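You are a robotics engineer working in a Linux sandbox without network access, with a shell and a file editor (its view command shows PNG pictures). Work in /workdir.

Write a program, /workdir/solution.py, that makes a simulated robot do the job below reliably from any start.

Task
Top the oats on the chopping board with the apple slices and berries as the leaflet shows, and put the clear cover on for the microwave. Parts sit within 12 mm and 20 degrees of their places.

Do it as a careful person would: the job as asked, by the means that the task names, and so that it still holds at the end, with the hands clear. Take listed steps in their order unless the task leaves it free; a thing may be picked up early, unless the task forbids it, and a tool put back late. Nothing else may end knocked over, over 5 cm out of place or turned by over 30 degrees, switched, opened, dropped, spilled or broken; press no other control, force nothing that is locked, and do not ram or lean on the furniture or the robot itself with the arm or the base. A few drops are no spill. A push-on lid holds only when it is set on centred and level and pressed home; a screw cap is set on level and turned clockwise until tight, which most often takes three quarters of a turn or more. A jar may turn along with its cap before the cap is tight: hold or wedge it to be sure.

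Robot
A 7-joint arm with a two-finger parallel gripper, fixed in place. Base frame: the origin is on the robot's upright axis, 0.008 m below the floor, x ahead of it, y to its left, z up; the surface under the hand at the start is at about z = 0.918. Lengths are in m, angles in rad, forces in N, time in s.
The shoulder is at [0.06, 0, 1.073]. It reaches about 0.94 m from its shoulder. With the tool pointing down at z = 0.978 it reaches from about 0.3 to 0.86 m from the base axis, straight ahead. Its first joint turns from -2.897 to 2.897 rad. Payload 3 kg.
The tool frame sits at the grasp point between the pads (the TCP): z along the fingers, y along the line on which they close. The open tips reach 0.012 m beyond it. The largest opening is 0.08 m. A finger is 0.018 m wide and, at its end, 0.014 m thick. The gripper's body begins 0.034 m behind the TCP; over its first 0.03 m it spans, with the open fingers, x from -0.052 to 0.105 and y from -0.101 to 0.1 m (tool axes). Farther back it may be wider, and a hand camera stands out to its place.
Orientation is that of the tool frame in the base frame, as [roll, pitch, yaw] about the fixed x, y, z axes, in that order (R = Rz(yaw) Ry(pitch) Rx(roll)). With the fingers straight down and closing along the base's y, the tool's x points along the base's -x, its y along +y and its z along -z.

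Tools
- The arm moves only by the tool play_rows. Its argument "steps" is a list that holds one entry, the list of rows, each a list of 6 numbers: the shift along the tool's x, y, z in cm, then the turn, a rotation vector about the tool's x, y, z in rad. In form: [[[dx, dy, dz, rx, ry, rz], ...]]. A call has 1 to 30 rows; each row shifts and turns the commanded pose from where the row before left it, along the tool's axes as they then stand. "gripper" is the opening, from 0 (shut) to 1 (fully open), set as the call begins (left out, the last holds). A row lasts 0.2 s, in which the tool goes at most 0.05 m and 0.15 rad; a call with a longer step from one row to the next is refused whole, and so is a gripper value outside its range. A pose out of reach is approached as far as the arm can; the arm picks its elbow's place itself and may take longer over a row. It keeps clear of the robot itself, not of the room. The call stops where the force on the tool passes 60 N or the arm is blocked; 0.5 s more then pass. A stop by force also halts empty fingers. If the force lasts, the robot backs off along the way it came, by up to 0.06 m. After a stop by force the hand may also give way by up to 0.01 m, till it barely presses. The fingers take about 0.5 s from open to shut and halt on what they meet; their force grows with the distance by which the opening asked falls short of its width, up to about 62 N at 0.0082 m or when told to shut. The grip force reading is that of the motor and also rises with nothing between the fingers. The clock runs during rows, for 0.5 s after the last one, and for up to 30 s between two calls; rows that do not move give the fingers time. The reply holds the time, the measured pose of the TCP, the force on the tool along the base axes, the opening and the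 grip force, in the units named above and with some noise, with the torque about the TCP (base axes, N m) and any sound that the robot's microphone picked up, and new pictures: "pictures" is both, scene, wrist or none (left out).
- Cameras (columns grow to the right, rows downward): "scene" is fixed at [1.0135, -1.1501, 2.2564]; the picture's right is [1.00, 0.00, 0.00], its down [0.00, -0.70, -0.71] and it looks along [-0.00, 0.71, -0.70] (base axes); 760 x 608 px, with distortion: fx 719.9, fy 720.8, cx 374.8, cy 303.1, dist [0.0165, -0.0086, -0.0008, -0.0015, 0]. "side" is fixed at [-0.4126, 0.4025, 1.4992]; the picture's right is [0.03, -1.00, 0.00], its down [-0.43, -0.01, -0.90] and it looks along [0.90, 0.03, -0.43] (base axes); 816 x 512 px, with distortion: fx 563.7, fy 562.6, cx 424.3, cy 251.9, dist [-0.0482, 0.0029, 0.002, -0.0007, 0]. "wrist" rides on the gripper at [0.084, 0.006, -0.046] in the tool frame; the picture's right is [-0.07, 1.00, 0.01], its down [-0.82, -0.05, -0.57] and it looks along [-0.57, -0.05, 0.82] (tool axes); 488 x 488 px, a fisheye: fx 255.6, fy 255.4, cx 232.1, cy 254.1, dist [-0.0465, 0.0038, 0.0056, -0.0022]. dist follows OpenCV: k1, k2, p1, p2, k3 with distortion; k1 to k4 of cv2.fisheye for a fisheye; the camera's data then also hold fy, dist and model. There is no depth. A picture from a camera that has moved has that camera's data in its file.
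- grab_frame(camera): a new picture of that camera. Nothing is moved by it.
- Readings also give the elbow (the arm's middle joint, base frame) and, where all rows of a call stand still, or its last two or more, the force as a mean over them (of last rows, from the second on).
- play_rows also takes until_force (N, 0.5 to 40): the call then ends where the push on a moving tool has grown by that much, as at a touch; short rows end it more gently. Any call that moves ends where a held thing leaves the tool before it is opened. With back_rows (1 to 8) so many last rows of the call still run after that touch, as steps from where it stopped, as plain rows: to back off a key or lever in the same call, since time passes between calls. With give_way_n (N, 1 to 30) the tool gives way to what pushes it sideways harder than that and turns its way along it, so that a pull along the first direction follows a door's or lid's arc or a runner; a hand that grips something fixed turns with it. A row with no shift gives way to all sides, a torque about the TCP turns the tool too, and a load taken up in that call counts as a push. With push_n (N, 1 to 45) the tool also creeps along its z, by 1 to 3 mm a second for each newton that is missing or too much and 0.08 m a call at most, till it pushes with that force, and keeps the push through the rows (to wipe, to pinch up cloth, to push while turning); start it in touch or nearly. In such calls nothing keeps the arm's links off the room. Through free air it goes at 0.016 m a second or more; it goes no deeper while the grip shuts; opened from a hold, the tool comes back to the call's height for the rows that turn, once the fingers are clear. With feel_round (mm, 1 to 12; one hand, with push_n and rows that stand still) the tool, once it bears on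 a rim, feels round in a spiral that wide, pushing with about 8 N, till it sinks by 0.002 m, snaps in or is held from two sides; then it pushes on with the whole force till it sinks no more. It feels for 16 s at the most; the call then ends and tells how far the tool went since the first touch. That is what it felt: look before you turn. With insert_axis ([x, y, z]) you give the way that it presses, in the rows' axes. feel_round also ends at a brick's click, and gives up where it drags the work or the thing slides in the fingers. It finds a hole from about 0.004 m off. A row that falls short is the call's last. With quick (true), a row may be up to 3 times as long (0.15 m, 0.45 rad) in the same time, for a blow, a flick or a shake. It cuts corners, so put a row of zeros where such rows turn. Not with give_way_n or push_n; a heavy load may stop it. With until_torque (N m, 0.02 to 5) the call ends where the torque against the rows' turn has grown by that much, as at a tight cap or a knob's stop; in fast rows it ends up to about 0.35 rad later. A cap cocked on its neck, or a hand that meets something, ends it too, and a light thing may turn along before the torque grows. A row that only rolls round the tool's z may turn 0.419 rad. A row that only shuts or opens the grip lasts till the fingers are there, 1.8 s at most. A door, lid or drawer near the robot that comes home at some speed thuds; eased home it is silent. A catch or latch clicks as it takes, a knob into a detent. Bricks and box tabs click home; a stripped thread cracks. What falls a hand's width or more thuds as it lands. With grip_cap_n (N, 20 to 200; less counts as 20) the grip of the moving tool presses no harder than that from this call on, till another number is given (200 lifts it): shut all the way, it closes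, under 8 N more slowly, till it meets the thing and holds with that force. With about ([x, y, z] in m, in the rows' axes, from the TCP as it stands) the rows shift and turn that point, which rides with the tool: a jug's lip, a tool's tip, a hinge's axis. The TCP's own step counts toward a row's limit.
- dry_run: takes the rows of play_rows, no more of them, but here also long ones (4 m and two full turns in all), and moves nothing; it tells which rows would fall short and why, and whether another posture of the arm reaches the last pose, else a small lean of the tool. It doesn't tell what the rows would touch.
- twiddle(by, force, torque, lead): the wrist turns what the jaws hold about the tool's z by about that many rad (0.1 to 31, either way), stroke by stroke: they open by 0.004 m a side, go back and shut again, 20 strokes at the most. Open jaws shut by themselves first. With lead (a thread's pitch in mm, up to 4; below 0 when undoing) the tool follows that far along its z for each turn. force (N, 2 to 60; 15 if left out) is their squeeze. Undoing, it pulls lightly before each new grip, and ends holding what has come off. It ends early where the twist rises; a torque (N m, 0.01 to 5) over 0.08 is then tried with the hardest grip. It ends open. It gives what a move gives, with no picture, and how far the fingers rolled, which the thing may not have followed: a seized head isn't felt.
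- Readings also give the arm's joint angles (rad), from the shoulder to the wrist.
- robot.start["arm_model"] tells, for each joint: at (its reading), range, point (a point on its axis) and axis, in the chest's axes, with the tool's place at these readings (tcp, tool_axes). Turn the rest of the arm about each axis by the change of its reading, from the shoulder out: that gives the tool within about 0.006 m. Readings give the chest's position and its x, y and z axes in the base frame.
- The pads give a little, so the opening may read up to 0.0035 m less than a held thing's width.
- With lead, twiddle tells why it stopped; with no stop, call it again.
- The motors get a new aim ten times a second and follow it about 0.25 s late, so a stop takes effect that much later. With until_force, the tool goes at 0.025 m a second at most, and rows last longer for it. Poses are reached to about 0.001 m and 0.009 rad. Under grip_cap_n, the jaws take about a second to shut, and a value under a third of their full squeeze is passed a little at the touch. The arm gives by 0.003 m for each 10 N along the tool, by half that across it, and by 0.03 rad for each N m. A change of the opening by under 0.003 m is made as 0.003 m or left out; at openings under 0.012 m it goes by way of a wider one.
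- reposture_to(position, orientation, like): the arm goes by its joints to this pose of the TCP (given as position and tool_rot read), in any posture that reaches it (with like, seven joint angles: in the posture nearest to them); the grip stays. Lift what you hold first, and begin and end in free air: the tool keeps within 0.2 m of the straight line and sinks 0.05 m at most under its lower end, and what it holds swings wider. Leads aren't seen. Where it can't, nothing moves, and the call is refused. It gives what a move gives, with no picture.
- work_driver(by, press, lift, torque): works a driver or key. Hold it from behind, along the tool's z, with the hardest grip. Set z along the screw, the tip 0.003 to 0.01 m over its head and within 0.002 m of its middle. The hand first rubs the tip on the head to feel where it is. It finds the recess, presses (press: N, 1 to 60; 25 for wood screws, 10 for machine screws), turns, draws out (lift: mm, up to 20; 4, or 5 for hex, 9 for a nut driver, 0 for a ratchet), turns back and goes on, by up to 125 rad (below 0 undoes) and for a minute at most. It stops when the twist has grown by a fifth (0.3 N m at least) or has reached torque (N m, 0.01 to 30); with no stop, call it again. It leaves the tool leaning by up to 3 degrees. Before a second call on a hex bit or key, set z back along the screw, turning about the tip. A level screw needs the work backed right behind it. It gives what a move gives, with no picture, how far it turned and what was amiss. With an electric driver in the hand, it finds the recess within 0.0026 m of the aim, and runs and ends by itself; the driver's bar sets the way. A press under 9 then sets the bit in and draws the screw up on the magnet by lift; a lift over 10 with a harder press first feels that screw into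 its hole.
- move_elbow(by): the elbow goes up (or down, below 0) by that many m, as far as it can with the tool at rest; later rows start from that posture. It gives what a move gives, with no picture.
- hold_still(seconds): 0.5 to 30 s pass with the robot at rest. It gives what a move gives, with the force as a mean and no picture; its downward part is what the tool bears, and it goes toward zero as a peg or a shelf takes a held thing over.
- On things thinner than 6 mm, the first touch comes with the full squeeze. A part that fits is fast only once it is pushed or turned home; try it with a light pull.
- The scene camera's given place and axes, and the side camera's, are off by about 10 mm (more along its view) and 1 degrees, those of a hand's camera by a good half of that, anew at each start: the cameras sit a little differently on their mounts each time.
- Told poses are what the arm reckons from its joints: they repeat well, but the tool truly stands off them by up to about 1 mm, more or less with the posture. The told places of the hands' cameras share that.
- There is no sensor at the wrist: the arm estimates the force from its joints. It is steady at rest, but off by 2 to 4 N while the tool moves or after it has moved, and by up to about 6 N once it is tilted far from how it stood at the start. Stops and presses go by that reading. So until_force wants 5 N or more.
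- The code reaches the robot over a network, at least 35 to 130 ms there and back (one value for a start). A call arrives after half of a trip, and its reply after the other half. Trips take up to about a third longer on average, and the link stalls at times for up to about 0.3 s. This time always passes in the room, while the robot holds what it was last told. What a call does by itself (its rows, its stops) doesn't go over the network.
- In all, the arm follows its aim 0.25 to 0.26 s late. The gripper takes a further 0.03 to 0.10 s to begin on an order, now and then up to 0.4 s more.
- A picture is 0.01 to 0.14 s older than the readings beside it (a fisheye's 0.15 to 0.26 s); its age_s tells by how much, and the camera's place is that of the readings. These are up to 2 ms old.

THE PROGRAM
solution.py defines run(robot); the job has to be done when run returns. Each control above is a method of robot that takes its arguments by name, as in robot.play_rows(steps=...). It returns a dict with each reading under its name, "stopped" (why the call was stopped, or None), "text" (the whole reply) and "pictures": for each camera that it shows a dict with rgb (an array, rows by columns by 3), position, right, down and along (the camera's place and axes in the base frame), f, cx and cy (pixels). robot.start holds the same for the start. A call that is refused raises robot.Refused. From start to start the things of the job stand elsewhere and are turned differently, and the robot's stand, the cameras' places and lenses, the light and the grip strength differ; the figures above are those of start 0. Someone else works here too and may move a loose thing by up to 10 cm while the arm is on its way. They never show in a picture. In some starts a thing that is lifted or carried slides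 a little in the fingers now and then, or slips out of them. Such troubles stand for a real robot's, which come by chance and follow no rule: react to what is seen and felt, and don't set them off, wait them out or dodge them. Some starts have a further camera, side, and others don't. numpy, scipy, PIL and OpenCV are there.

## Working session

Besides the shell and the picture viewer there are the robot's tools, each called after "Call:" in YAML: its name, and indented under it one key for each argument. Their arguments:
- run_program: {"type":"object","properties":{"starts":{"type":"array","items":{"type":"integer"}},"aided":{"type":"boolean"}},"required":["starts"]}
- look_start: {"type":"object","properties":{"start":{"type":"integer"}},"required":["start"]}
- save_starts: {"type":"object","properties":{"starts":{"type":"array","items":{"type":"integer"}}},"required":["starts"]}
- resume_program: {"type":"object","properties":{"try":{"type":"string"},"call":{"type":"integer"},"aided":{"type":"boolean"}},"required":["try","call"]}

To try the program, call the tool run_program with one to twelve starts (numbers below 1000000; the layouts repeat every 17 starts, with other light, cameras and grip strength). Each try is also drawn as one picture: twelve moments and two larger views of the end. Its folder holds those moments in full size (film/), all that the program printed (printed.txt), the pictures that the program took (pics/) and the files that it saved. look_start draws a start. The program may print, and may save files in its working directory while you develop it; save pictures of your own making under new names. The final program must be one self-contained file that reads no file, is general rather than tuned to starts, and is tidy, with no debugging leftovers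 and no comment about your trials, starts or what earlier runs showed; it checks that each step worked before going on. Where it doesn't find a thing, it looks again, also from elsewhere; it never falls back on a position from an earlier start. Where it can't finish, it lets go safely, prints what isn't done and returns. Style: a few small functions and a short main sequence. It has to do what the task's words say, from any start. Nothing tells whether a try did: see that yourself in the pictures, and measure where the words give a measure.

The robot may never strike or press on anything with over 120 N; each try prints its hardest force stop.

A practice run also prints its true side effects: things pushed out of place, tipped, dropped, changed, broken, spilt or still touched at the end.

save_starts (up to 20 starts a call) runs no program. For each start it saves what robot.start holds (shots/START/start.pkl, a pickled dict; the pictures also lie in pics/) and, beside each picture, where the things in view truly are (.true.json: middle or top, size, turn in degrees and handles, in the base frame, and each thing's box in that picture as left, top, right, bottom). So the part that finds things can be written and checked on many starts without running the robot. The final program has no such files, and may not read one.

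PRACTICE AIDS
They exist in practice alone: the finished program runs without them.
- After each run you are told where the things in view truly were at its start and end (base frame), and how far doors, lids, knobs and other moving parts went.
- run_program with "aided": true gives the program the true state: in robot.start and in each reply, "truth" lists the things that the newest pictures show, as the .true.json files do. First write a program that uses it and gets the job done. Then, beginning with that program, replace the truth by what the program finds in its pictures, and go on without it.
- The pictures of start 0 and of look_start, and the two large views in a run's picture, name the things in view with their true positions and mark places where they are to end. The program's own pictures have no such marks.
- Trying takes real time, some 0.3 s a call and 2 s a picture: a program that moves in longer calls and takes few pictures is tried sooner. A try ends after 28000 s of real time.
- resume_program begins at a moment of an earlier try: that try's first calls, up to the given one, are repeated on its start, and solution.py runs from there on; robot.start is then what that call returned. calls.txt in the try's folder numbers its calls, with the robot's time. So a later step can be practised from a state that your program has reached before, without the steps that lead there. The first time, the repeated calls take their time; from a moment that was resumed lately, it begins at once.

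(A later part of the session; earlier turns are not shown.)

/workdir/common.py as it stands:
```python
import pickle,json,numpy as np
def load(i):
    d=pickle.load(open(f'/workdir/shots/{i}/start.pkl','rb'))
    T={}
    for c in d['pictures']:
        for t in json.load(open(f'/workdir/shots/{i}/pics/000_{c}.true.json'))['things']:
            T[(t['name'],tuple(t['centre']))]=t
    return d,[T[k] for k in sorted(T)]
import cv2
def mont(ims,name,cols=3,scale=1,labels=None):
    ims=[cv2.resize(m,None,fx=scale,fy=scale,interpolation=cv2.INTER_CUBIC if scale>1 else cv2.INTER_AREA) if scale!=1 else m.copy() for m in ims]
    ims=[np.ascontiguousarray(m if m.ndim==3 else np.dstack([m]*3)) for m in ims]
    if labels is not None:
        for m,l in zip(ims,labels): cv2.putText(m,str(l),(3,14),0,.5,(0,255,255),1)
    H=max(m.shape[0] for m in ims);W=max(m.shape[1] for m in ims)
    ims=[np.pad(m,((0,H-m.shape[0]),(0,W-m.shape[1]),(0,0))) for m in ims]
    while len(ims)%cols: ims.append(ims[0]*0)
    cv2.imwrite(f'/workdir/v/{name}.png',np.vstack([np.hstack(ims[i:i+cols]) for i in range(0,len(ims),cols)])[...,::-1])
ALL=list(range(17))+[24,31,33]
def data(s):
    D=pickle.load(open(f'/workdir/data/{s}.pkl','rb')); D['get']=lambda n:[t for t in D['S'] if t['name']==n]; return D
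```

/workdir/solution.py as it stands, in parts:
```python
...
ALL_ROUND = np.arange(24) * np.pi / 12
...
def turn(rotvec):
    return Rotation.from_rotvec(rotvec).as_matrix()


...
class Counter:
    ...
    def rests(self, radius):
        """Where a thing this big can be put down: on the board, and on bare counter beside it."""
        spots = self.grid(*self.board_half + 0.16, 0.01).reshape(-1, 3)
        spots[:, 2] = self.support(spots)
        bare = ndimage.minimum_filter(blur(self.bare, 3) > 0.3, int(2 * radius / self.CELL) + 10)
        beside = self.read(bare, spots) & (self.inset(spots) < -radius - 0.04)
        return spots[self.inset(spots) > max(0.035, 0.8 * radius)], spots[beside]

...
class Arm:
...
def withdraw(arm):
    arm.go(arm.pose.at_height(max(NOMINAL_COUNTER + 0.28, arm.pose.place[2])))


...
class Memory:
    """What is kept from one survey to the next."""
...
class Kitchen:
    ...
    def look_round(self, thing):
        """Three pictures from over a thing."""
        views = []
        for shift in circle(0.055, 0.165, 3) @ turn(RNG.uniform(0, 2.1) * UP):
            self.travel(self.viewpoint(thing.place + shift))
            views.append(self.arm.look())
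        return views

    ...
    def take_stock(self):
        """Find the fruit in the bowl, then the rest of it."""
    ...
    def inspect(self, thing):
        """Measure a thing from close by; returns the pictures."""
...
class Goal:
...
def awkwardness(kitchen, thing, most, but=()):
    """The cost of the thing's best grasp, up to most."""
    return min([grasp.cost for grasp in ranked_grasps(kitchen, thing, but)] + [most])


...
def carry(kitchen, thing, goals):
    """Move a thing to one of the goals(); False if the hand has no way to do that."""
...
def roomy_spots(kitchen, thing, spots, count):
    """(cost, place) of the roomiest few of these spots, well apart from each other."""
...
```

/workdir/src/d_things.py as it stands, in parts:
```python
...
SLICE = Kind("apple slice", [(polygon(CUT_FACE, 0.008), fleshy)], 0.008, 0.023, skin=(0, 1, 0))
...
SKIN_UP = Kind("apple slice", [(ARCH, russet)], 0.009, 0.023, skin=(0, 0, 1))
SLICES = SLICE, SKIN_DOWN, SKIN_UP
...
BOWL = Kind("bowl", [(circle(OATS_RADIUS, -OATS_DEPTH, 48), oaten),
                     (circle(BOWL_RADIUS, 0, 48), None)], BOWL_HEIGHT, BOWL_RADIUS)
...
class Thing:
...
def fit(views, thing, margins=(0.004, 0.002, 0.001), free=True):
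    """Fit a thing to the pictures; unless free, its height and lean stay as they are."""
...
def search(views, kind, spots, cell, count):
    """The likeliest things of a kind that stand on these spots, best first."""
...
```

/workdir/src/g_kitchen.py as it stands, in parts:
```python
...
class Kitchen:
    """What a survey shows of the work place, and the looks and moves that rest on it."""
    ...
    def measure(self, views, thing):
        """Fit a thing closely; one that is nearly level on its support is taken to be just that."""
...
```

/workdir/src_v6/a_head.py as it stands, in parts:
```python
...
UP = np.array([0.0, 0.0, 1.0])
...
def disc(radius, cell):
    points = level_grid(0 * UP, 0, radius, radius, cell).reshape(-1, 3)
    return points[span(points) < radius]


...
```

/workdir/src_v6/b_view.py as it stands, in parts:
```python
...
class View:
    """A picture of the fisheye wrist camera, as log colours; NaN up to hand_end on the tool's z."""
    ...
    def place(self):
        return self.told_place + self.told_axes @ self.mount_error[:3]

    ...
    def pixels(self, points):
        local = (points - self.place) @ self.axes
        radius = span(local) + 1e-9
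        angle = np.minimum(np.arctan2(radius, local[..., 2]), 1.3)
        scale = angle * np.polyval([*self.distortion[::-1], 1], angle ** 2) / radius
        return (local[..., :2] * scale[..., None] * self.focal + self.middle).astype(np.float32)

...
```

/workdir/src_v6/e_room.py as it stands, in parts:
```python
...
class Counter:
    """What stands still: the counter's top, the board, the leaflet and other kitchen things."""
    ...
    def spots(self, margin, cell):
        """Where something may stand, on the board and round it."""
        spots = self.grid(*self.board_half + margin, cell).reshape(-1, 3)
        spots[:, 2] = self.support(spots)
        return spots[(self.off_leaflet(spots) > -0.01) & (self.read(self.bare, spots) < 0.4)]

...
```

Call:
run_program:
  starts: [3001,3002,3003,3004,3005,3006,3007,3008,3009,3010,3011,3012]

```text
start 3001: the program ran to its end; ended at 689 s after 433 calls; force stops 0; side effects: none; picture: runs/047_start3001/film.png
truly, at the start (base frame, m): oat bowl middle [0.494, 0.544, 0.966], turned -47.0 degrees; apple slice middle [0.45, 0.425, 0.94], turned -20.0 degrees; blackberry middle [0.62, 0.501, 0.943], turned 130.0 degrees; apple slice middle [0.654, 0.545, 0.94], turned -47.0 degrees; blackberry middle [0.427, 0.657, 0.943], turned -31.0 degrees; apple slice middle [0.498, 0.363, 0.94], turned -69.0 degrees; blackberry middle [0.587, 0.487, 0.943], turned -34.0 degrees; raspberry middle [0.587, 0.579, 0.943], turned 167.0 degrees; microwave cover middle [0.285, 0.615, 0.965], turned -46.0 degrees; apple middle [0.188, 0.731, 0.95], turned -71.0 degrees
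truly, at the end (base frame, m): oat bowl middle [0.453, 0.52, 0.966], turned -46.0 degrees; apple slice middle [0.463, 0.481, 0.993], turned -76.0 degrees; blackberry middle [0.422, 0.489, 0.996], turned -156.0 degrees; apple slice middle [0.415, 0.531, 0.993], turned 164.0 degrees; blackberry middle [0.495, 0.507, 0.996], turned -3.0 degrees; apple slice middle [0.483, 0.549, 0.993], turned 44.0 degrees; blackberry middle [0.442, 0.562, 0.996], turned -95.0 degrees; raspberry middle [0.45, 0.521, 0.996], turned -66.0 degrees; microwave cover middle [0.455, 0.517, 1.023], turned -66.0 degrees; chopping board middle [0.462, 0.556, 0.925], turned -42.0 degrees; apple middle [0.188, 0.731, 0.95], turned -71.0 degrees; leaflet middle [0.54, 0.855, 1.056], turned -42.0 degrees
truly, parts that move: kitchen scale tare button slides from 0 (shut) to 2 (open) mm: -0 at the start, -0 to -0 on the way, -0 at the end
The oats are topped and covered.

start 3002: the program ran to its end; ended at 595 s after 397 calls; force stops 0; side effects: none; picture: runs/047_start3002/film.png
truly, at the start (base frame, m): oat bowl middle [0.585, 0.38, 0.965], turned -41.0 degrees; apple slice middle [0.613, 0.218, 0.939], turned -55.0 degrees; blackberry middle [0.646, 0.132, 0.929], turned 126.0 degrees; apple slice middle [0.706, 0.325, 0.939], turned 129.0 degrees; blackberry middle [0.669, 0.498, 0.929], turned -95.0 degrees; apple slice middle [0.782, 0.334, 0.939], turned 144.0 degrees; blackberry middle [0.854, 0.284, 0.929], turned -75.0 degrees; raspberry middle [0.657, 0.217, 0.942], turned -164.0 degrees; microwave cover middle [0.46, 0.521, 0.964], turned 53.0 degrees
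truly, at the end (base frame, m): oat bowl middle [0.529, 0.384, 0.965], turned -42.0 degrees; apple slice middle [0.557, 0.414, 0.992], turned 49.0 degrees; blackberry middle [0.516, 0.424, 0.996], turned 175.0 degrees; apple slice middle [0.489, 0.391, 0.992], turned 167.0 degrees; blackberry middle [0.57, 0.375, 0.996], turned -152.0 degrees; apple slice middle [0.542, 0.345, 0.992], turned -73.0 degrees; blackberry middle [0.5, 0.352, 0.996], turned 154.0 degrees; raspberry middle [0.525, 0.385, 0.995], turned -80.0 degrees; microwave cover middle [0.526, 0.385, 1.023], turned 41.0 degrees; apple middle [0.33, 0.604, 0.951], turned -158.0 degrees; chopping board middle [0.585, 0.394, 0.925], turned -49.0 degrees; leaflet middle [0.687, 0.674, 1.051], turned -49.0 degrees; pot holder middle [0.24, 0.761, 0.921], its own corners [[0.098, 0.781, 0.922], [0.203, 0.625, 0.921], [0.375, 0.741, 0.921], [0.27, 0.897, 0.922]], 100% lying open
truly, parts that move: kitchen scale tare button slides from 0 (shut) to 2 (open) mm: -0 at the start, -0 to -0 on the way, -0 at the end
The oats are topped and covered.

start 3003: the program ran to its end; ended at 724 s after 446 calls; force stops 0; side effects: none; picture: runs/047_start3003/film.png
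truly, at the start (base frame, m): oat bowl middle [0.556, 0.438, 0.966], turned -34.0 degrees; apple slice middle [0.631, 0.541, 0.94], turned -6.0 degrees; blackberry middle [0.708, 0.399, 0.943], turned 70.0 degrees; apple slice middle [0.756, 0.441, 0.94], turned 136.0 degrees; blackberry middle [0.485, 0.326, 0.928], turned -40.0 degrees; apple slice middle [0.43, 0.419, 0.94], turned -29.0 degrees; blackberry middle [0.588, 0.283, 0.943], turned 29.0 degrees; raspberry middle [0.704, 0.271, 0.943], turned 86.0 degrees; microwave cover middle [0.444, 0.581, 0.965], turned -85.0 degrees
truly, at the end (base frame, m): oat bowl middle [0.494, 0.428, 0.966], turned -33.0 degrees; apple slice middle [0.512, 0.392, 0.993], turned -63.0 degrees; blackberry middle [0.471, 0.392, 0.996], turned 51.0 degrees; apple slice middle [0.454, 0.431, 0.993], turned 177.0 degrees; blackberry middle [0.538, 0.426, 0.996], turned -89.0 degrees; apple slice middle [0.518, 0.461, 0.993], turned 56.0 degrees; blackberry middle [0.473, 0.467, 0.996], turned 71.0 degrees; raspberry middle [0.491, 0.429, 0.996], turned 180.0 degrees; microwave cover middle [0.494, 0.428, 1.023], turned -88.0 degrees; apple middle [0.278, 0.637, 0.95], turned -155.0 degrees; chopping board middle [0.568, 0.454, 0.925], turned -44.0 degrees; leaflet middle [0.643, 0.741, 1.048], turned -44.0 degrees; pot holder middle [0.19, 0.789, 0.921], its own corners [[0.047, 0.797, 0.921], [0.165, 0.651, 0.92], [0.326, 0.781, 0.921], [0.208, 0.927, 0.921]], 100% lying open
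truly, parts that move: kitchen scale tare button slides from 0 (shut) to 2 (open) mm: -0 at the start, -0 to -0 on the way, -0 at the end
The oats are topped and covered.

start 3004: the program ran to its end; ended at 717 s after 425 calls; force stops 0; side effects: none; picture: runs/047_start3004/film.png
truly, at the start (base frame, m): oat bowl middle [0.55, 0.551, 0.949], turned -143.0 degrees; apple slice middle [0.653, 0.304, 0.909], turned 62.0 degrees; blackberry middle [0.525, 0.366, 0.926], turned -100.0 degrees; apple slice middle [0.685, 0.38, 0.923], turned 109.0 degrees; blackberry middle [0.573, 0.342, 0.926], turned 20.0 degrees; apple slice middle [0.476, 0.462, 0.923], turned -119.0 degrees; blackberry middle [0.51, 0.413, 0.926], turned -55.0 degrees; raspberry middle [0.701, 0.493, 0.926], turned 44.0 degrees; microwave cover middle [0.381, 0.586, 0.948], turned -81.0 degrees
truly, at the end (base frame, m): oat bowl middle [0.55, 0.551, 0.949], turned -143.0 degrees; apple slice middle [0.566, 0.589, 0.976], turned 67.0 degrees; blackberry middle [0.595, 0.557, 0.979], turned -2.0 degrees; apple slice middle [0.574, 0.518, 0.976], turned -54.0 degrees; blackberry middle [0.533, 0.511, 0.979], turned 11.0 degrees; apple slice middle [0.508, 0.546, 0.976], turned -175.0 degrees; blackberry middle [0.523, 0.587, 0.979], turned -17.0 degrees; raspberry middle [0.551, 0.55, 0.979], turned -32.0 degrees; microwave cover middle [0.551, 0.551, 1.006], turned -104.0 degrees; chopping board middle [0.512, 0.53, 0.908], turned -41.0 degrees; apple middle [0.217, 0.692, 0.933], turned -109.0 degrees; leaflet middle [0.571, 0.82, 1.034], turned -41.0 degrees
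Looking again: the apple slice was not gripped.
The oats are topped and covered.

start 3005: the program ran to its end; ended at 811 s after 465 calls; force stops 0; side effects: none; picture: runs/047_start3005/film.png
truly, at the start (base frame, m): oat bowl middle [0.459, 0.31, 0.947], turned 39.0 degrees; apple slice middle [0.548, 0.451, 0.925], turned 51.0 degrees; blackberry middle [0.586, 0.258, 0.929], turned -6.0 degrees; apple slice middle [0.612, 0.522, 0.925], turned -71.0 degrees; blackberry middle [0.682, 0.249, 0.929], turned -136.0 degrees; apple slice middle [0.771, 0.275, 0.925], turned 50.0 degrees; blackberry middle [0.636, 0.186, 0.929], turned -150.0 degrees; raspberry middle [0.618, 0.399, 0.928], turned 2.0 degrees; microwave cover middle [0.371, 0.507, 0.95], turned 20.0 degrees
truly, at the end (base frame, m): oat bowl middle [0.488, 0.356, 0.951], turned 39.0 degrees; apple slice middle [0.528, 0.361, 0.978], turned 8.0 degrees; blackberry middle [0.503, 0.396, 0.982], turned -71.0 degrees; apple slice middle [0.462, 0.388, 0.978], turned 127.0 degrees; blackberry middle [0.517, 0.321, 0.982], turned -83.0 degrees; apple slice middle [0.472, 0.316, 0.978], turned -112.0 degrees; blackberry middle [0.444, 0.349, 0.982], turned 159.0 degrees; raspberry middle [0.486, 0.353, 0.981], turned -132.0 degrees; microwave cover middle [0.488, 0.359, 1.008], turned 0.0 degrees; chopping board middle [0.546, 0.421, 0.911], turned -52.0 degrees; apple middle [0.287, 0.636, 0.937], turned -139.0 degrees; leaflet middle [0.667, 0.697, 1.043], turned -51.0 degrees
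truly, parts that move: kitchen scale tare button slides from 0 (shut) to 2 (open) mm: -0 at the start, -0 to -0 on the way, -0 at the end
Looking again: the apple slice was not gripped.
The oats are topped and covered.

start 3006: the program ran to its end; ended at 827 s after 540 calls; force stops 0; side effects: none; picture: runs/047_start3006/film.png
truly, at the start (base frame, m): oat bowl middle [0.474, 0.44, 0.947], turned -32.0 degrees; apple slice middle [0.289, 0.421, 0.909], turned 115.0 degrees; blackberry middle [0.564, 0.561, 0.911], turned -101.0 degrees; apple slice middle [0.627, 0.474, 0.908], turned -36.0 degrees; blackberry middle [0.663, 0.341, 0.911], turned -77.0 degrees; apple slice middle [0.485, 0.26, 0.908], turned 33.0 degrees; blackberry middle [0.468, 0.614, 0.911], turned 60.0 degrees; raspberry middle [0.434, 0.637, 0.911], turned -11.0 degrees; microwave cover middle [0.321, 0.58, 0.946], turned 180.0 degrees; chopping board middle [0.436, 0.474, 0.907], turned -40.0 degrees
truly, at the end (base frame, m): oat bowl middle [0.512, 0.369, 0.947], turned -32.0 degrees; apple slice middle [0.534, 0.404, 0.974], turned 59.0 degrees; blackberry middle [0.556, 0.368, 0.977], turned -149.0 degrees; apple slice middle [0.532, 0.331, 0.974], turned -62.0 degrees; blackberry middle [0.491, 0.406, 0.978], turned -95.0 degrees; apple slice middle [0.471, 0.37, 0.974], turned 177.0 degrees; blackberry middle [0.487, 0.329, 0.978], turned 73.0 degrees; raspberry middle [0.514, 0.373, 0.977], turned -6.0 degrees; microwave cover middle [0.513, 0.369, 1.005], turned 148.0 degrees; chopping board middle [0.436, 0.474, 0.907], turned -40.0 degrees; leaflet middle [0.49, 0.767, 1.037], turned -40.0 degrees; quarter-cup measure middle [0.788,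 0.374, 0.912], turned 25.0 degrees; spoon middle [0.722, 0.582, 0.908], turned -115.0 degrees
truly, parts that move: kitchen scale tare button slides from 0 (shut) to 2 (open) mm: -0 at the start, -0 to -0 on the way, -0 at the end
The oats are topped and covered.

start 3007: the program ran to its end; ended at 811 s after 471 calls; force stops 0; side effects: none; picture: runs/047_start3007/film.png
truly, at the start (base frame, m): oat bowl middle [0.494, 0.453, 0.96], turned -39.0 degrees; apple slice middle [0.382, 0.396, 0.929], turned 27.0 degrees; blackberry middle [0.632, 0.423, 0.937], turned -135.0 degrees; apple slice middle [0.619, 0.256, 0.934], turned -121.0 degrees; blackberry middle [0.539, 0.247, 0.922], turned -11.0 degrees; apple slice middle [0.584, 0.302, 0.934], turned 92.0 degrees; blackberry middle [0.702, 0.381, 0.937], turned -7.0 degrees; raspberry middle [0.648, 0.533, 0.922], turned -92.0 degrees; microwave cover middle [0.335, 0.588, 0.959], turned 2.0 degrees; apple middle [0.202, 0.639, 0.944], turned -129.0 degrees; chopping board middle [0.491, 0.474, 0.919], turned -39.0 degrees
truly, at the end (base frame, m): oat bowl middle [0.487, 0.457, 0.96], turned -39.0 degrees; apple slice middle [0.501, 0.418, 0.987], turned -69.0 degrees; blackberry middle [0.459, 0.421, 0.99], turned 142.0 degrees; apple slice middle [0.446, 0.463, 0.987], turned 171.0 degrees; blackberry middle [0.53, 0.45, 0.99], turned 86.0 degrees; apple slice middle [0.512, 0.488, 0.987], turned 52.0 degrees; blackberry middle [0.471, 0.497, 0.99], turned 14.0 degrees; raspberry middle [0.489, 0.452, 0.989], turned -49.0 degrees; microwave cover middle [0.488, 0.456, 1.017], turned -6.0 degrees; chopping board middle [0.491, 0.474, 0.919], turned -39.0 degrees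; apple middle [0.202, 0.639, 0.944], turned -129.0 degrees; leaflet middle [0.517, 0.758, 1.044], turned -36.0 degrees
truly, parts that move: kitchen scale tare button slides from 0 (shut) to 2 (open) mm: -0 at the start, -0 to -0 on the way, -0 at the end
Looking again: the apple slice is not where it was seen.
Looking again: the apple slice is not where it was seen.
The oats are topped and covered.

start 3008: the program ran to its end; ended at 1748 s after 813 calls; force stops 0; side effects: none; picture: runs/047_start3008/film.png
truly, at the start (base frame, m): oat bowl middle [0.477, 0.229, 0.946], turned -154.0 degrees; apple slice middle [0.417, 0.363, 0.928], turned 38.0 degrees; blackberry middle [0.596, 0.457, 0.932], turned -81.0 degrees; apple slice middle [0.597, 0.52, 0.914], turned 94.0 degrees; blackberry middle [0.526, 0.439, 0.932], turned 28.0 degrees; apple slice middle [0.758, 0.334, 0.915], turned -132.0 degrees; blackberry middle [0.533, 0.592, 0.917], turned 122.0 degrees; raspberry middle [0.62, 0.401, 0.931], turned -82.0 degrees; microwave cover middle [0.358, 0.496, 0.953], turned -83.0 degrees; apple middle [0.204, 0.657, 0.939], turned -164.0 degrees; chopping board middle [0.48, 0.459, 0.913], turned -48.0 degrees
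truly, at the end (base frame, m): oat bowl middle [0.478, 0.169, 0.939], turned -153.0 degrees; apple slice middle [0.497, 0.133, 0.967], turned -64.0 degrees; blackberry middle [0.537, 0.34, 0.932], turned -126.0 degrees; apple slice middle [0.5, 0.202, 0.967], turned 57.0 degrees; blackberry middle [0.526, 0.439, 0.932], turned 28.0 degrees; apple slice middle [0.607, 0.374, 0.93], turned 6.0 degrees; blackberry middle [0.533, 0.592, 0.917], turned 122.0 degrees; raspberry middle [0.62, 0.401, 0.931], turned -82.0 degrees; microwave cover middle [0.358, 0.496, 0.953], turned -83.0 degrees; chopping board middle [0.479, 0.459, 0.913], turned -48.0 degrees; quarter-cup measure middle [0.828, 0.286, 0.917], turned 6.0 degrees; small plastic cup middle [0.82, 0.208, 0.924], turned -136.0 degrees
truly, parts that move: kitchen scale tare button slides from 0 (shut) to 2 (open) mm: -0 at the start, -0 to -0 on the way, -0 at the end
Looking again: stopped in row 1: the held thing left the tool; the commanded pose is now the measured one.
Looking again: the apple slice is not where it was seen.
Looking again: the apple slice was not gripped.
Looking again: the apple slice is not where it was seen.
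Looking again: the apple slice is not where it was seen.
Looking again: no apple slice was found.
Looking again: the apple slice is not where it was seen.
Looking again: no apple slice was found.
Looking again: no apple slice was found.
Looking again: no apple slice was found.
Looking again: no apple slice was found.
Looking again: no apple slice was found.
Looking again: no apple slice was found.
Looking again: no apple slice was found.
Looking again: no apple slice was found.
Not in place: apple slice, raspberry, blackberry, blackberry, blackberry, cover.

start 3009: the program ran to its end; ended at 656 s after 425 calls; force stops 0; side effects: none; picture: runs/047_start3009/film.png
truly, at the start (base frame, m): oat bowl middle [0.487, 0.49, 0.967], turned -59.0 degrees; apple slice middle [0.482, 0.647, 0.941], turned 151.0 degrees; blackberry middle [0.537, 0.284, 0.944], turned 176.0 degrees; apple slice middle [0.37, 0.444, 0.941], turned -168.0 degrees; blackberry middle [0.581, 0.562, 0.944], turned -32.0 degrees; apple slice middle [0.532, 0.359, 0.941], turned -96.0 degrees; blackberry middle [0.476, 0.282, 0.929], turned 68.0 degrees; raspberry middle [0.6, 0.413, 0.944], turned -128.0 degrees; microwave cover middle [0.228, 0.563, 0.966], turned 60.0 degrees
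truly, at the end (base frame, m): oat bowl middle [0.46, 0.483, 0.967], turned -56.0 degrees; apple slice middle [0.422, 0.501, 0.994], turned 154.0 degrees; blackberry middle [0.458, 0.526, 0.997], turned -161.0 degrees; apple slice middle [0.462, 0.442, 0.994], turned -86.0 degrees; blackberry middle [0.5, 0.463, 0.997], turned -88.0 degrees; apple slice middle [0.495, 0.507, 0.994], turned 34.0 degrees; blackberry middle [0.423, 0.458, 0.997], turned 26.0 degrees; raspberry middle [0.459, 0.479, 0.997], turned -163.0 degrees; microwave cover middle [0.459, 0.483, 1.024], turned 32.0 degrees; chopping board middle [0.414, 0.544, 0.926], turned -40.0 degrees; apple middle [0.12, 0.707, 0.951], turned -65.0 degrees; leaflet middle [0.469, 0.837, 1.049], turned -40.0 degrees
truly, parts that move: kitchen scale tare button slides from 0 (shut) to 2 (open) mm: -0 at the start, -0 to -0 on the way, -0 at the end
The oats are topped and covered.

start 3010: the program ran to its end; ended at 594 s after 357 calls; force stops 0; side effects: none; picture: runs/047_start3010/film.png
truly, at the start (base frame, m): oat bowl middle [0.54, 0.387, 0.95], turned -39.0 degrees; apple slice middle [0.64, 0.166, 0.924], turned -111.0 degrees; blackberry middle [0.775, 0.331, 0.927], turned -97.0 degrees; apple slice middle [0.507, 0.271, 0.924], turned -127.0 degrees; blackberry middle [0.665, 0.152, 0.912], turned -166.0 degrees; apple slice middle [0.625, 0.316, 0.924], turned 115.0 degrees; blackberry middle [0.755, 0.287, 0.927], turned -112.0 degrees; raspberry middle [0.437, 0.31, 0.927], turned 46.0 degrees; microwave cover middle [0.419, 0.505, 0.949], turned 52.0 degrees; apple middle [0.224, 0.554, 0.934], turned -82.0 degrees; pot holder middle [0.121, 0.701,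 0.904], its own corners [[-0.023, 0.696, 0.905], [0.108, 0.561, 0.904], [0.257, 0.705, 0.905], [0.127, 0.84, 0.905]], 100% lying open
truly, at the end (base frame, m): oat bowl middle [0.558, 0.433, 0.95], turned -42.0 degrees; apple slice middle [0.517, 0.441, 0.977], turned 167.0 degrees; blackberry middle [0.527, 0.4, 0.98], turned -79.0 degrees; apple slice middle [0.585, 0.463, 0.977], turned 49.0 degrees; blackberry middle [0.601, 0.424, 0.98], turned -132.0 degrees; apple slice middle [0.57, 0.394, 0.977], turned -70.0 degrees; blackberry middle [0.544, 0.474, 0.98], turned -79.0 degrees; raspberry middle [0.558, 0.428, 0.98], turned 57.0 degrees; microwave cover middle [0.558, 0.431, 1.007], turned 39.0 degrees; chopping board middle [0.524, 0.4, 0.909], turned -39.0 degrees; leaflet middle [0.557, 0.712, 1.033], turned -40.0 degrees; apple middle [0.224, 0.554, 0.934], turned -82.0 degrees
The oats are topped and covered.

start 3011: the program ran to its end; ended at 785 s after 482 calls; force stops 0; side effects: none; picture: runs/047_start3011/film.png
truly, at the start (base frame, m): oat bowl middle [0.612, 0.434, 0.966], turned -36.0 degrees; apple slice middle [0.806, 0.36, 0.94], turned 42.0 degrees; blackberry middle [0.614, 0.213, 0.93], turned 139.0 degrees; apple slice middle [0.446, 0.371, 0.929], turned 101.0 degrees; blackberry middle [0.769, 0.418, 0.944], turned -177.0 degrees; apple slice middle [0.523, 0.341, 0.94], turned -23.0 degrees; blackberry middle [0.772, 0.264, 0.944], turned -1.0 degrees; raspberry middle [0.678, 0.232, 0.943], turned -109.0 degrees; microwave cover middle [0.446, 0.545, 0.965], turned 151.0 degrees; apple middle [0.299, 0.58, 0.952], turned -111.0 degrees
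truly, at the end (base frame, m): oat bowl middle [0.612, 0.434, 0.966], turned -36.0 degrees; apple slice middle [0.572, 0.438, 0.993], turned 174.0 degrees; blackberry middle [0.594, 0.475, 0.996], turned 178.0 degrees; apple slice middle [0.629, 0.396, 0.993], turned -66.0 degrees; blackberry middle [0.656, 0.43, 0.997], turned 147.0 degrees; apple slice middle [0.636, 0.468, 0.993], turned 54.0 degrees; blackberry middle [0.586, 0.398, 0.997], turned -8.0 degrees; raspberry middle [0.614, 0.438, 0.996], turned -123.0 degrees; microwave cover middle [0.612, 0.433, 1.024], turned 145.0 degrees; chopping board middle [0.593, 0.431, 0.926], turned -42.0 degrees; leaflet middle [0.642, 0.725, 1.059], turned -45.0 degrees; apple middle [0.299, 0.58, 0.952], turned -111.0 degrees
truly, parts that move: kitchen scale tare button slides from 0 (shut) to 2 (open) mm: -0 at the start, -0 to -0 on the way, -0 at the end
The oats are topped and covered.

start 3012: the program ran to its end; ended at 591 s after 370 calls; force stops 0; side effects: none; picture: runs/047_start3012/film.png
truly, at the start (base frame, m): oat bowl middle [0.489, 0.322, 0.947], turned -50.0 degrees; apple slice middle [0.76, 0.314, 0.921], turned -87.0 degrees; blackberry middle [0.557, 0.391, 0.924], turned 112.0 degrees; apple slice middle [0.55, 0.569, 0.921], turned -13.0 degrees; blackberry middle [0.692, 0.326, 0.924], turned -16.0 degrees; apple slice middle [0.663, 0.462, 0.921], turned 162.0 degrees; blackberry middle [0.714, 0.364, 0.924], turned 122.0 degrees; raspberry middle [0.668, 0.35, 0.924], turned 89.0 degrees; microwave cover middle [0.41, 0.546, 0.946], turned -166.0 degrees
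truly, at the end (base frame, m): oat bowl middle [0.462, 0.384, 0.947], turned -52.0 degrees; apple slice middle [0.495, 0.411, 0.974], turned 38.0 degrees; blackberry middle [0.502, 0.37, 0.977], turned 105.0 degrees; apple slice middle [0.467, 0.344, 0.974], turned -83.0 degrees; blackberry middle [0.455, 0.426, 0.977], turned 9.0 degrees; apple slice middle [0.424, 0.4, 0.974], turned 159.0 degrees; blackberry middle [0.427, 0.358, 0.977], turned 100.0 degrees; raspberry middle [0.465, 0.387, 0.977], turned 135.0 degrees; microwave cover middle [0.462, 0.388, 1.004], turned 171.0 degrees; chopping board middle [0.536, 0.436, 0.907], turned -50.0 degrees; apple middle [0.295, 0.655, 0.933], turned -175.0 degrees; leaflet middle [0.648, 0.716, 1.036], turned -51.0 degrees
truly, parts that move: kitchen scale tare button slides from 0 (shut) to 2 (open) mm: -0 at the start, -0 to -0 on the way, -0 at the end
The oats are topped and covered.
```

```bash
cd /workdir; ls runs/047_start3008/pics | tail -3; ls runs/047_start3008/film; sed -n 1,3p runs/047_start3008/calls.txt | cut -c1-250; grep -n -i "left the tool" runs/047_start3008/calls.txt | cut -c1-200; f=$(ls runs/047_start3008/pics/*.json | tail -1); cat $f | head -c 700
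```

```text
865_wrist.png
868_wrist.json
868_wrist.png
00_0s.png
01_43s.png
02_122s.png
03_188s.png
04_260s.png
05_406s.png
06_571s.png
07_784s.png
08_1094s.png
09_1289s.png
10_1506s.png
11_1748s.png
1 0.1 s grab_frame
2 1.3 s play_rows
3 4.2 s play_rows
{"position": [0.4211, 0.1645, 1.1382], "right": [-0.486, 0.8739, -0.0067], "down": [0.8474, 0.4731, 0.241], "along": [0.2138, 0.1114, -0.9705], "f": 233.5, "cx": 246.8, "cy": 244.5, "fy": 233.3, "dist": [-0.0235, -0.0177, 0.0082, -0.0022], "model": "fisheye", "age_s": 0.244}
```

View /workdir/runs/047_start3008/film.png

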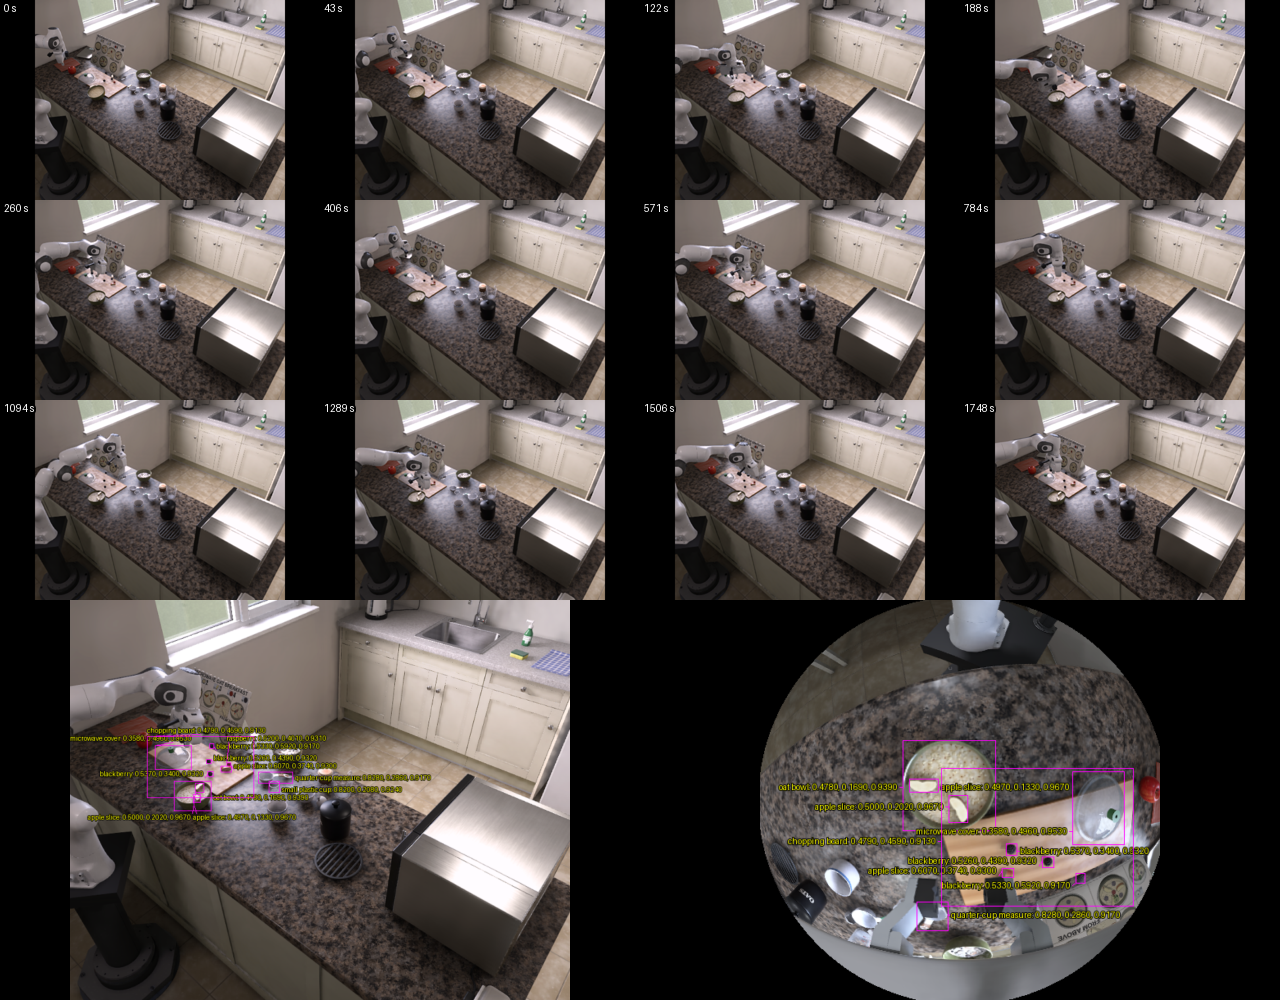

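```bash
cd /workdir && export OMP_NUM_THREADS=1 OPENBLAS_NUM_THREADS=1; cat > t51.py <<'E'
"""views from a try's pics folder (works for unaided runs): t51.py RUN START "[x,y,z]" crops the nearest views"""
from lib import *
import json
def pics(run,s):
    out=[]
    for f in sorted(glob.glob(f'runs/{run}_start{s}/pics/*_wrist.json'),key=lambda f:int(f.split('/')[-1].split('_')[0])):
        j=json.load(open(f)); j['file']=f[:-4]+'png'; j['n']=int(f.split('/')[-1].split('_')[0]); out.append(j)
    return out
CAM=Rotation.from_matrix(np.array([[-.07,1,.01],[-.82,-.05,-.57],[-.57,-.05,.82]]).T).as_matrix()
def view(j):
    j=dict(j,rgb=cv2.imread(j['file'])[...,::-1].copy()); A=np.array([j['right'],j['down'],j['along']]).T@CAM.T
    return View(j,np.array(j['position'])-A@[.087,0,-.045],A,.016)
def crops(J,p,h=45,cols=8):
    ims=[]
    for j in J:
        v=view(j); c=np.clip(v.pixels(p).astype(int),-100,588)+200; ims.append(np.pad(v.rgb,((200,200),(200,200),(0,0)))[c[1]-h:c[1]+h,c[0]-h:c[0]+h])
    mont(ims,'crop',cols,1300/cols/(2*h),[j['n'] for j in J])
if __name__=='__main__':
    p=np.array(eval(sys.argv[3])); J=[j for j in pics(*sys.argv[1:3]) if np.linalg.norm(j['position']-p)<.215]
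    print([j['n'] for j in J]); crops(J[-32:],p,60)
E
python3 t51.py 047 3008 "[.607,.374,.93]"
```

```text
[80, 130, 137, 211, 256, 270, 320, 331, 338, 507, 513, 516, 522, 527, 554, 565]
```

View /workdir/v/crop.png

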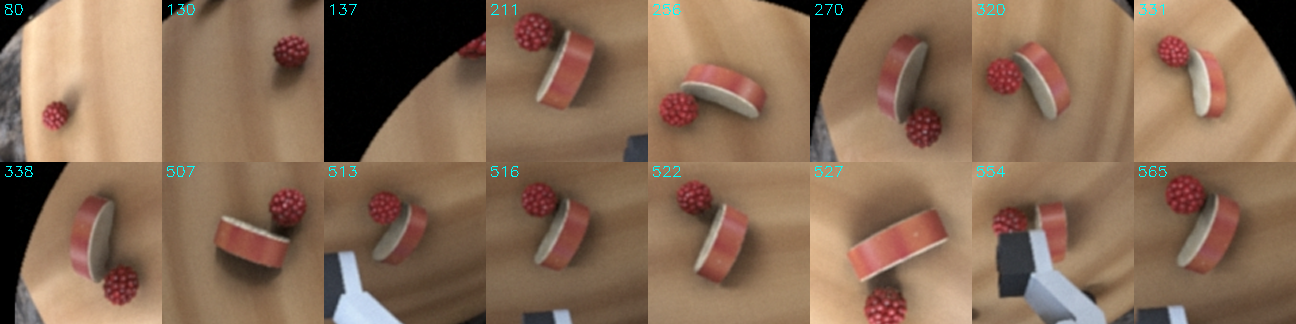

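```bash
cd /workdir && export OMP_NUM_THREADS=1 OPENBLAS_NUM_THREADS=1; cat > t52.py <<'E'
from t51 import *
J=pics('047',3008); print([(j['n'],round(j['position'][2],2)) for j in J if 120<j['n']<345])
i=[j['n'] for j in J].index(507); 
S=[j for j in J if j['n']>835]; print(len(S)); V=[view(j) for j in S]; c=Counter(V); print(c.z,View.mount_error)
p=np.array([.607,.374,.929]); k=Kitchen.__new__(Kitchen); k.counter=c; k.bowl=Thing(BOWL,np.array([.478,.169,.973]))
d=lambda t:f"{SLICES.index(t.kind)} {t.place.round(4)} y{np.degrees(t.yaw):.0f} l{np.degrees(t.lean).round()} q{t.quality:.2f}"
print('survey',[d(t) for t in search(V,SKIN_UP,c.spots(.2,.005),.005,4)])
for ns in ((513,516,522),(320,331,338),(211,256,270)):
    W=[view(j) for j in J if j['n'] in ns]; L=search(W,SLICE,p-.009*UP+disc(.025,.004),.004,1); print(ns,[d(t) for t in L],d(k.measure(W,L[0])),d(fit(W,Thing(SKIN_UP,p,.1))))
E
python3 t52.py
```

```text
[(121, 1.08), (126, 1.08), (130, 1.08), (137, 1.02), (158, 1.32), (161, 1.32), (163, 1.32), (165, 1.17), (167, 1.17), (170, 1.17), (172, 1.17), (174, 1.17), (176, 1.17), (178, 1.17), (181, 1.17), (183, 1.17), (185, 1.17), (187, 1.17), (192, 1.14), (194, 1.14), (196, 1.14), (201, 1.08), (206, 1.08), (211, 1.08), (216, 1.32), (218, 1.32), (220, 1.32), (222, 1.17), (224, 1.17), (226, 1.17), (229, 1.17), (231, 1.17), (233, 1.17), (235, 1.17), (237, 1.17), (239, 1.17), (242, 1.17), (244, 1.17), (247, 1.14), (249, 1.14), (251, 1.14), (256, 1.08), (260, 1.08), (264, 1.08), (270, 1.05), (280, 1.32), (282, 1.32), (284, 1.32), (286, 1.17), (288, 1.17), (291, 1.17), (293, 1.17), (295, 1.17), (297, 1.17), (299, 1.17), (301, 1.17), (303, 1.17), (305, 1.17), (308, 1.17), (311, 1.14), (314, 1.14), (317, 1.14), (320, 1.08), (326, 1.08), (331, 1.08), (338, 1.04)]
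15
0.9056206254189159 [ 0.001  0.004 -0.005  0.011  0.003  0.004]
survey ['2 [0.177 0.657 0.915] y108 l[0. 0.] q0.54', '2 [0.607 0.375 0.929] y5 l[0. 0.] q0.48', '2 [0.621 0.391 0.929] y94 l[0. 0.] q0.43', '2 [0.195 0.637 0.915] y150 l[0. 0.] q0.42']
(513, 516, 522) ['2 [0.607 0.374 0.929] y6 l[0. 0.] q0.59', '1 [0.601 0.401 0.928] y107 l[0. 0.] q0.19'] 2 [0.607 0.374 0.929] y6 l[0. 0.] q0.59 2 [0.606 0.374 0.928] y7 l[ 4. -3.] q0.56
(320, 331, 338) ['0 [0.607 0.381 0.921] y191 l[10. -7.] q0.54', '2 [0.607 0.372 0.929] y7 l[0. 0.] q0.45'] 0 [0.608 0.381 0.921] y192 l[12. -8.] q0.65 2 [0.606 0.372 0.928] y8 l[ 3. -6.] q0.43
(211, 256, 270) ['2 [0.607 0.374 0.929] y9 l[0. 0.] q0.50', '0 [0.608 0.389 0.928] y6 l[0. 0.] q0.15'] 2 [0.607 0.374 0.929] y8 l[0. 0.] q0.50 2 [0.606 0.373 0.928] y10 l[ 2. -7.] q0.48
```

```bash
cd /workdir; cat > exp/e15.py <<'E'


def _run(robot):
    arm, memory = Arm(robot), Memory([])
    k = Kitchen(arm, memory); k.take_stock(); done = []
    for n in range(3):
        S = [f for f in k.fruit if f.kind is SLICE and f not in done]
        if not S: break
        f = min(S, key=lambda f: awkwardness(k, f, 3)); done.append(f)
        def goals():
            spots = roomy_spots(k, f, k.counter.rests(.023)[n == 1], 5)
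            return [Goal(p + .0115 * UP, turn(y * UP) @ turn([r, 0, 0]), c + (1.5 - r) * 3) for (c, p), y, r in itertools.product(spots, ALL_ROUND[::3], (1.5, 1.35, 1.2))]
        try:
            k.inspect(f)
            if carry(k, f, goals): f.kind = SKIN_UP
        except Mishap as m: print('Looking again', m)
    withdraw(arm)
    k2 = Kitchen(arm, memory)
    for f in done:
        for _ in range(3 * (f.kind is SKIN_UP)): serve_look(k, f)
def serve_look(k, f): (lambda: k.look_round(f))()
E
cat src/*.py dev.py exp/e15.py > solution.py; python3 -c "import solution"
```

```text
(no output)
```

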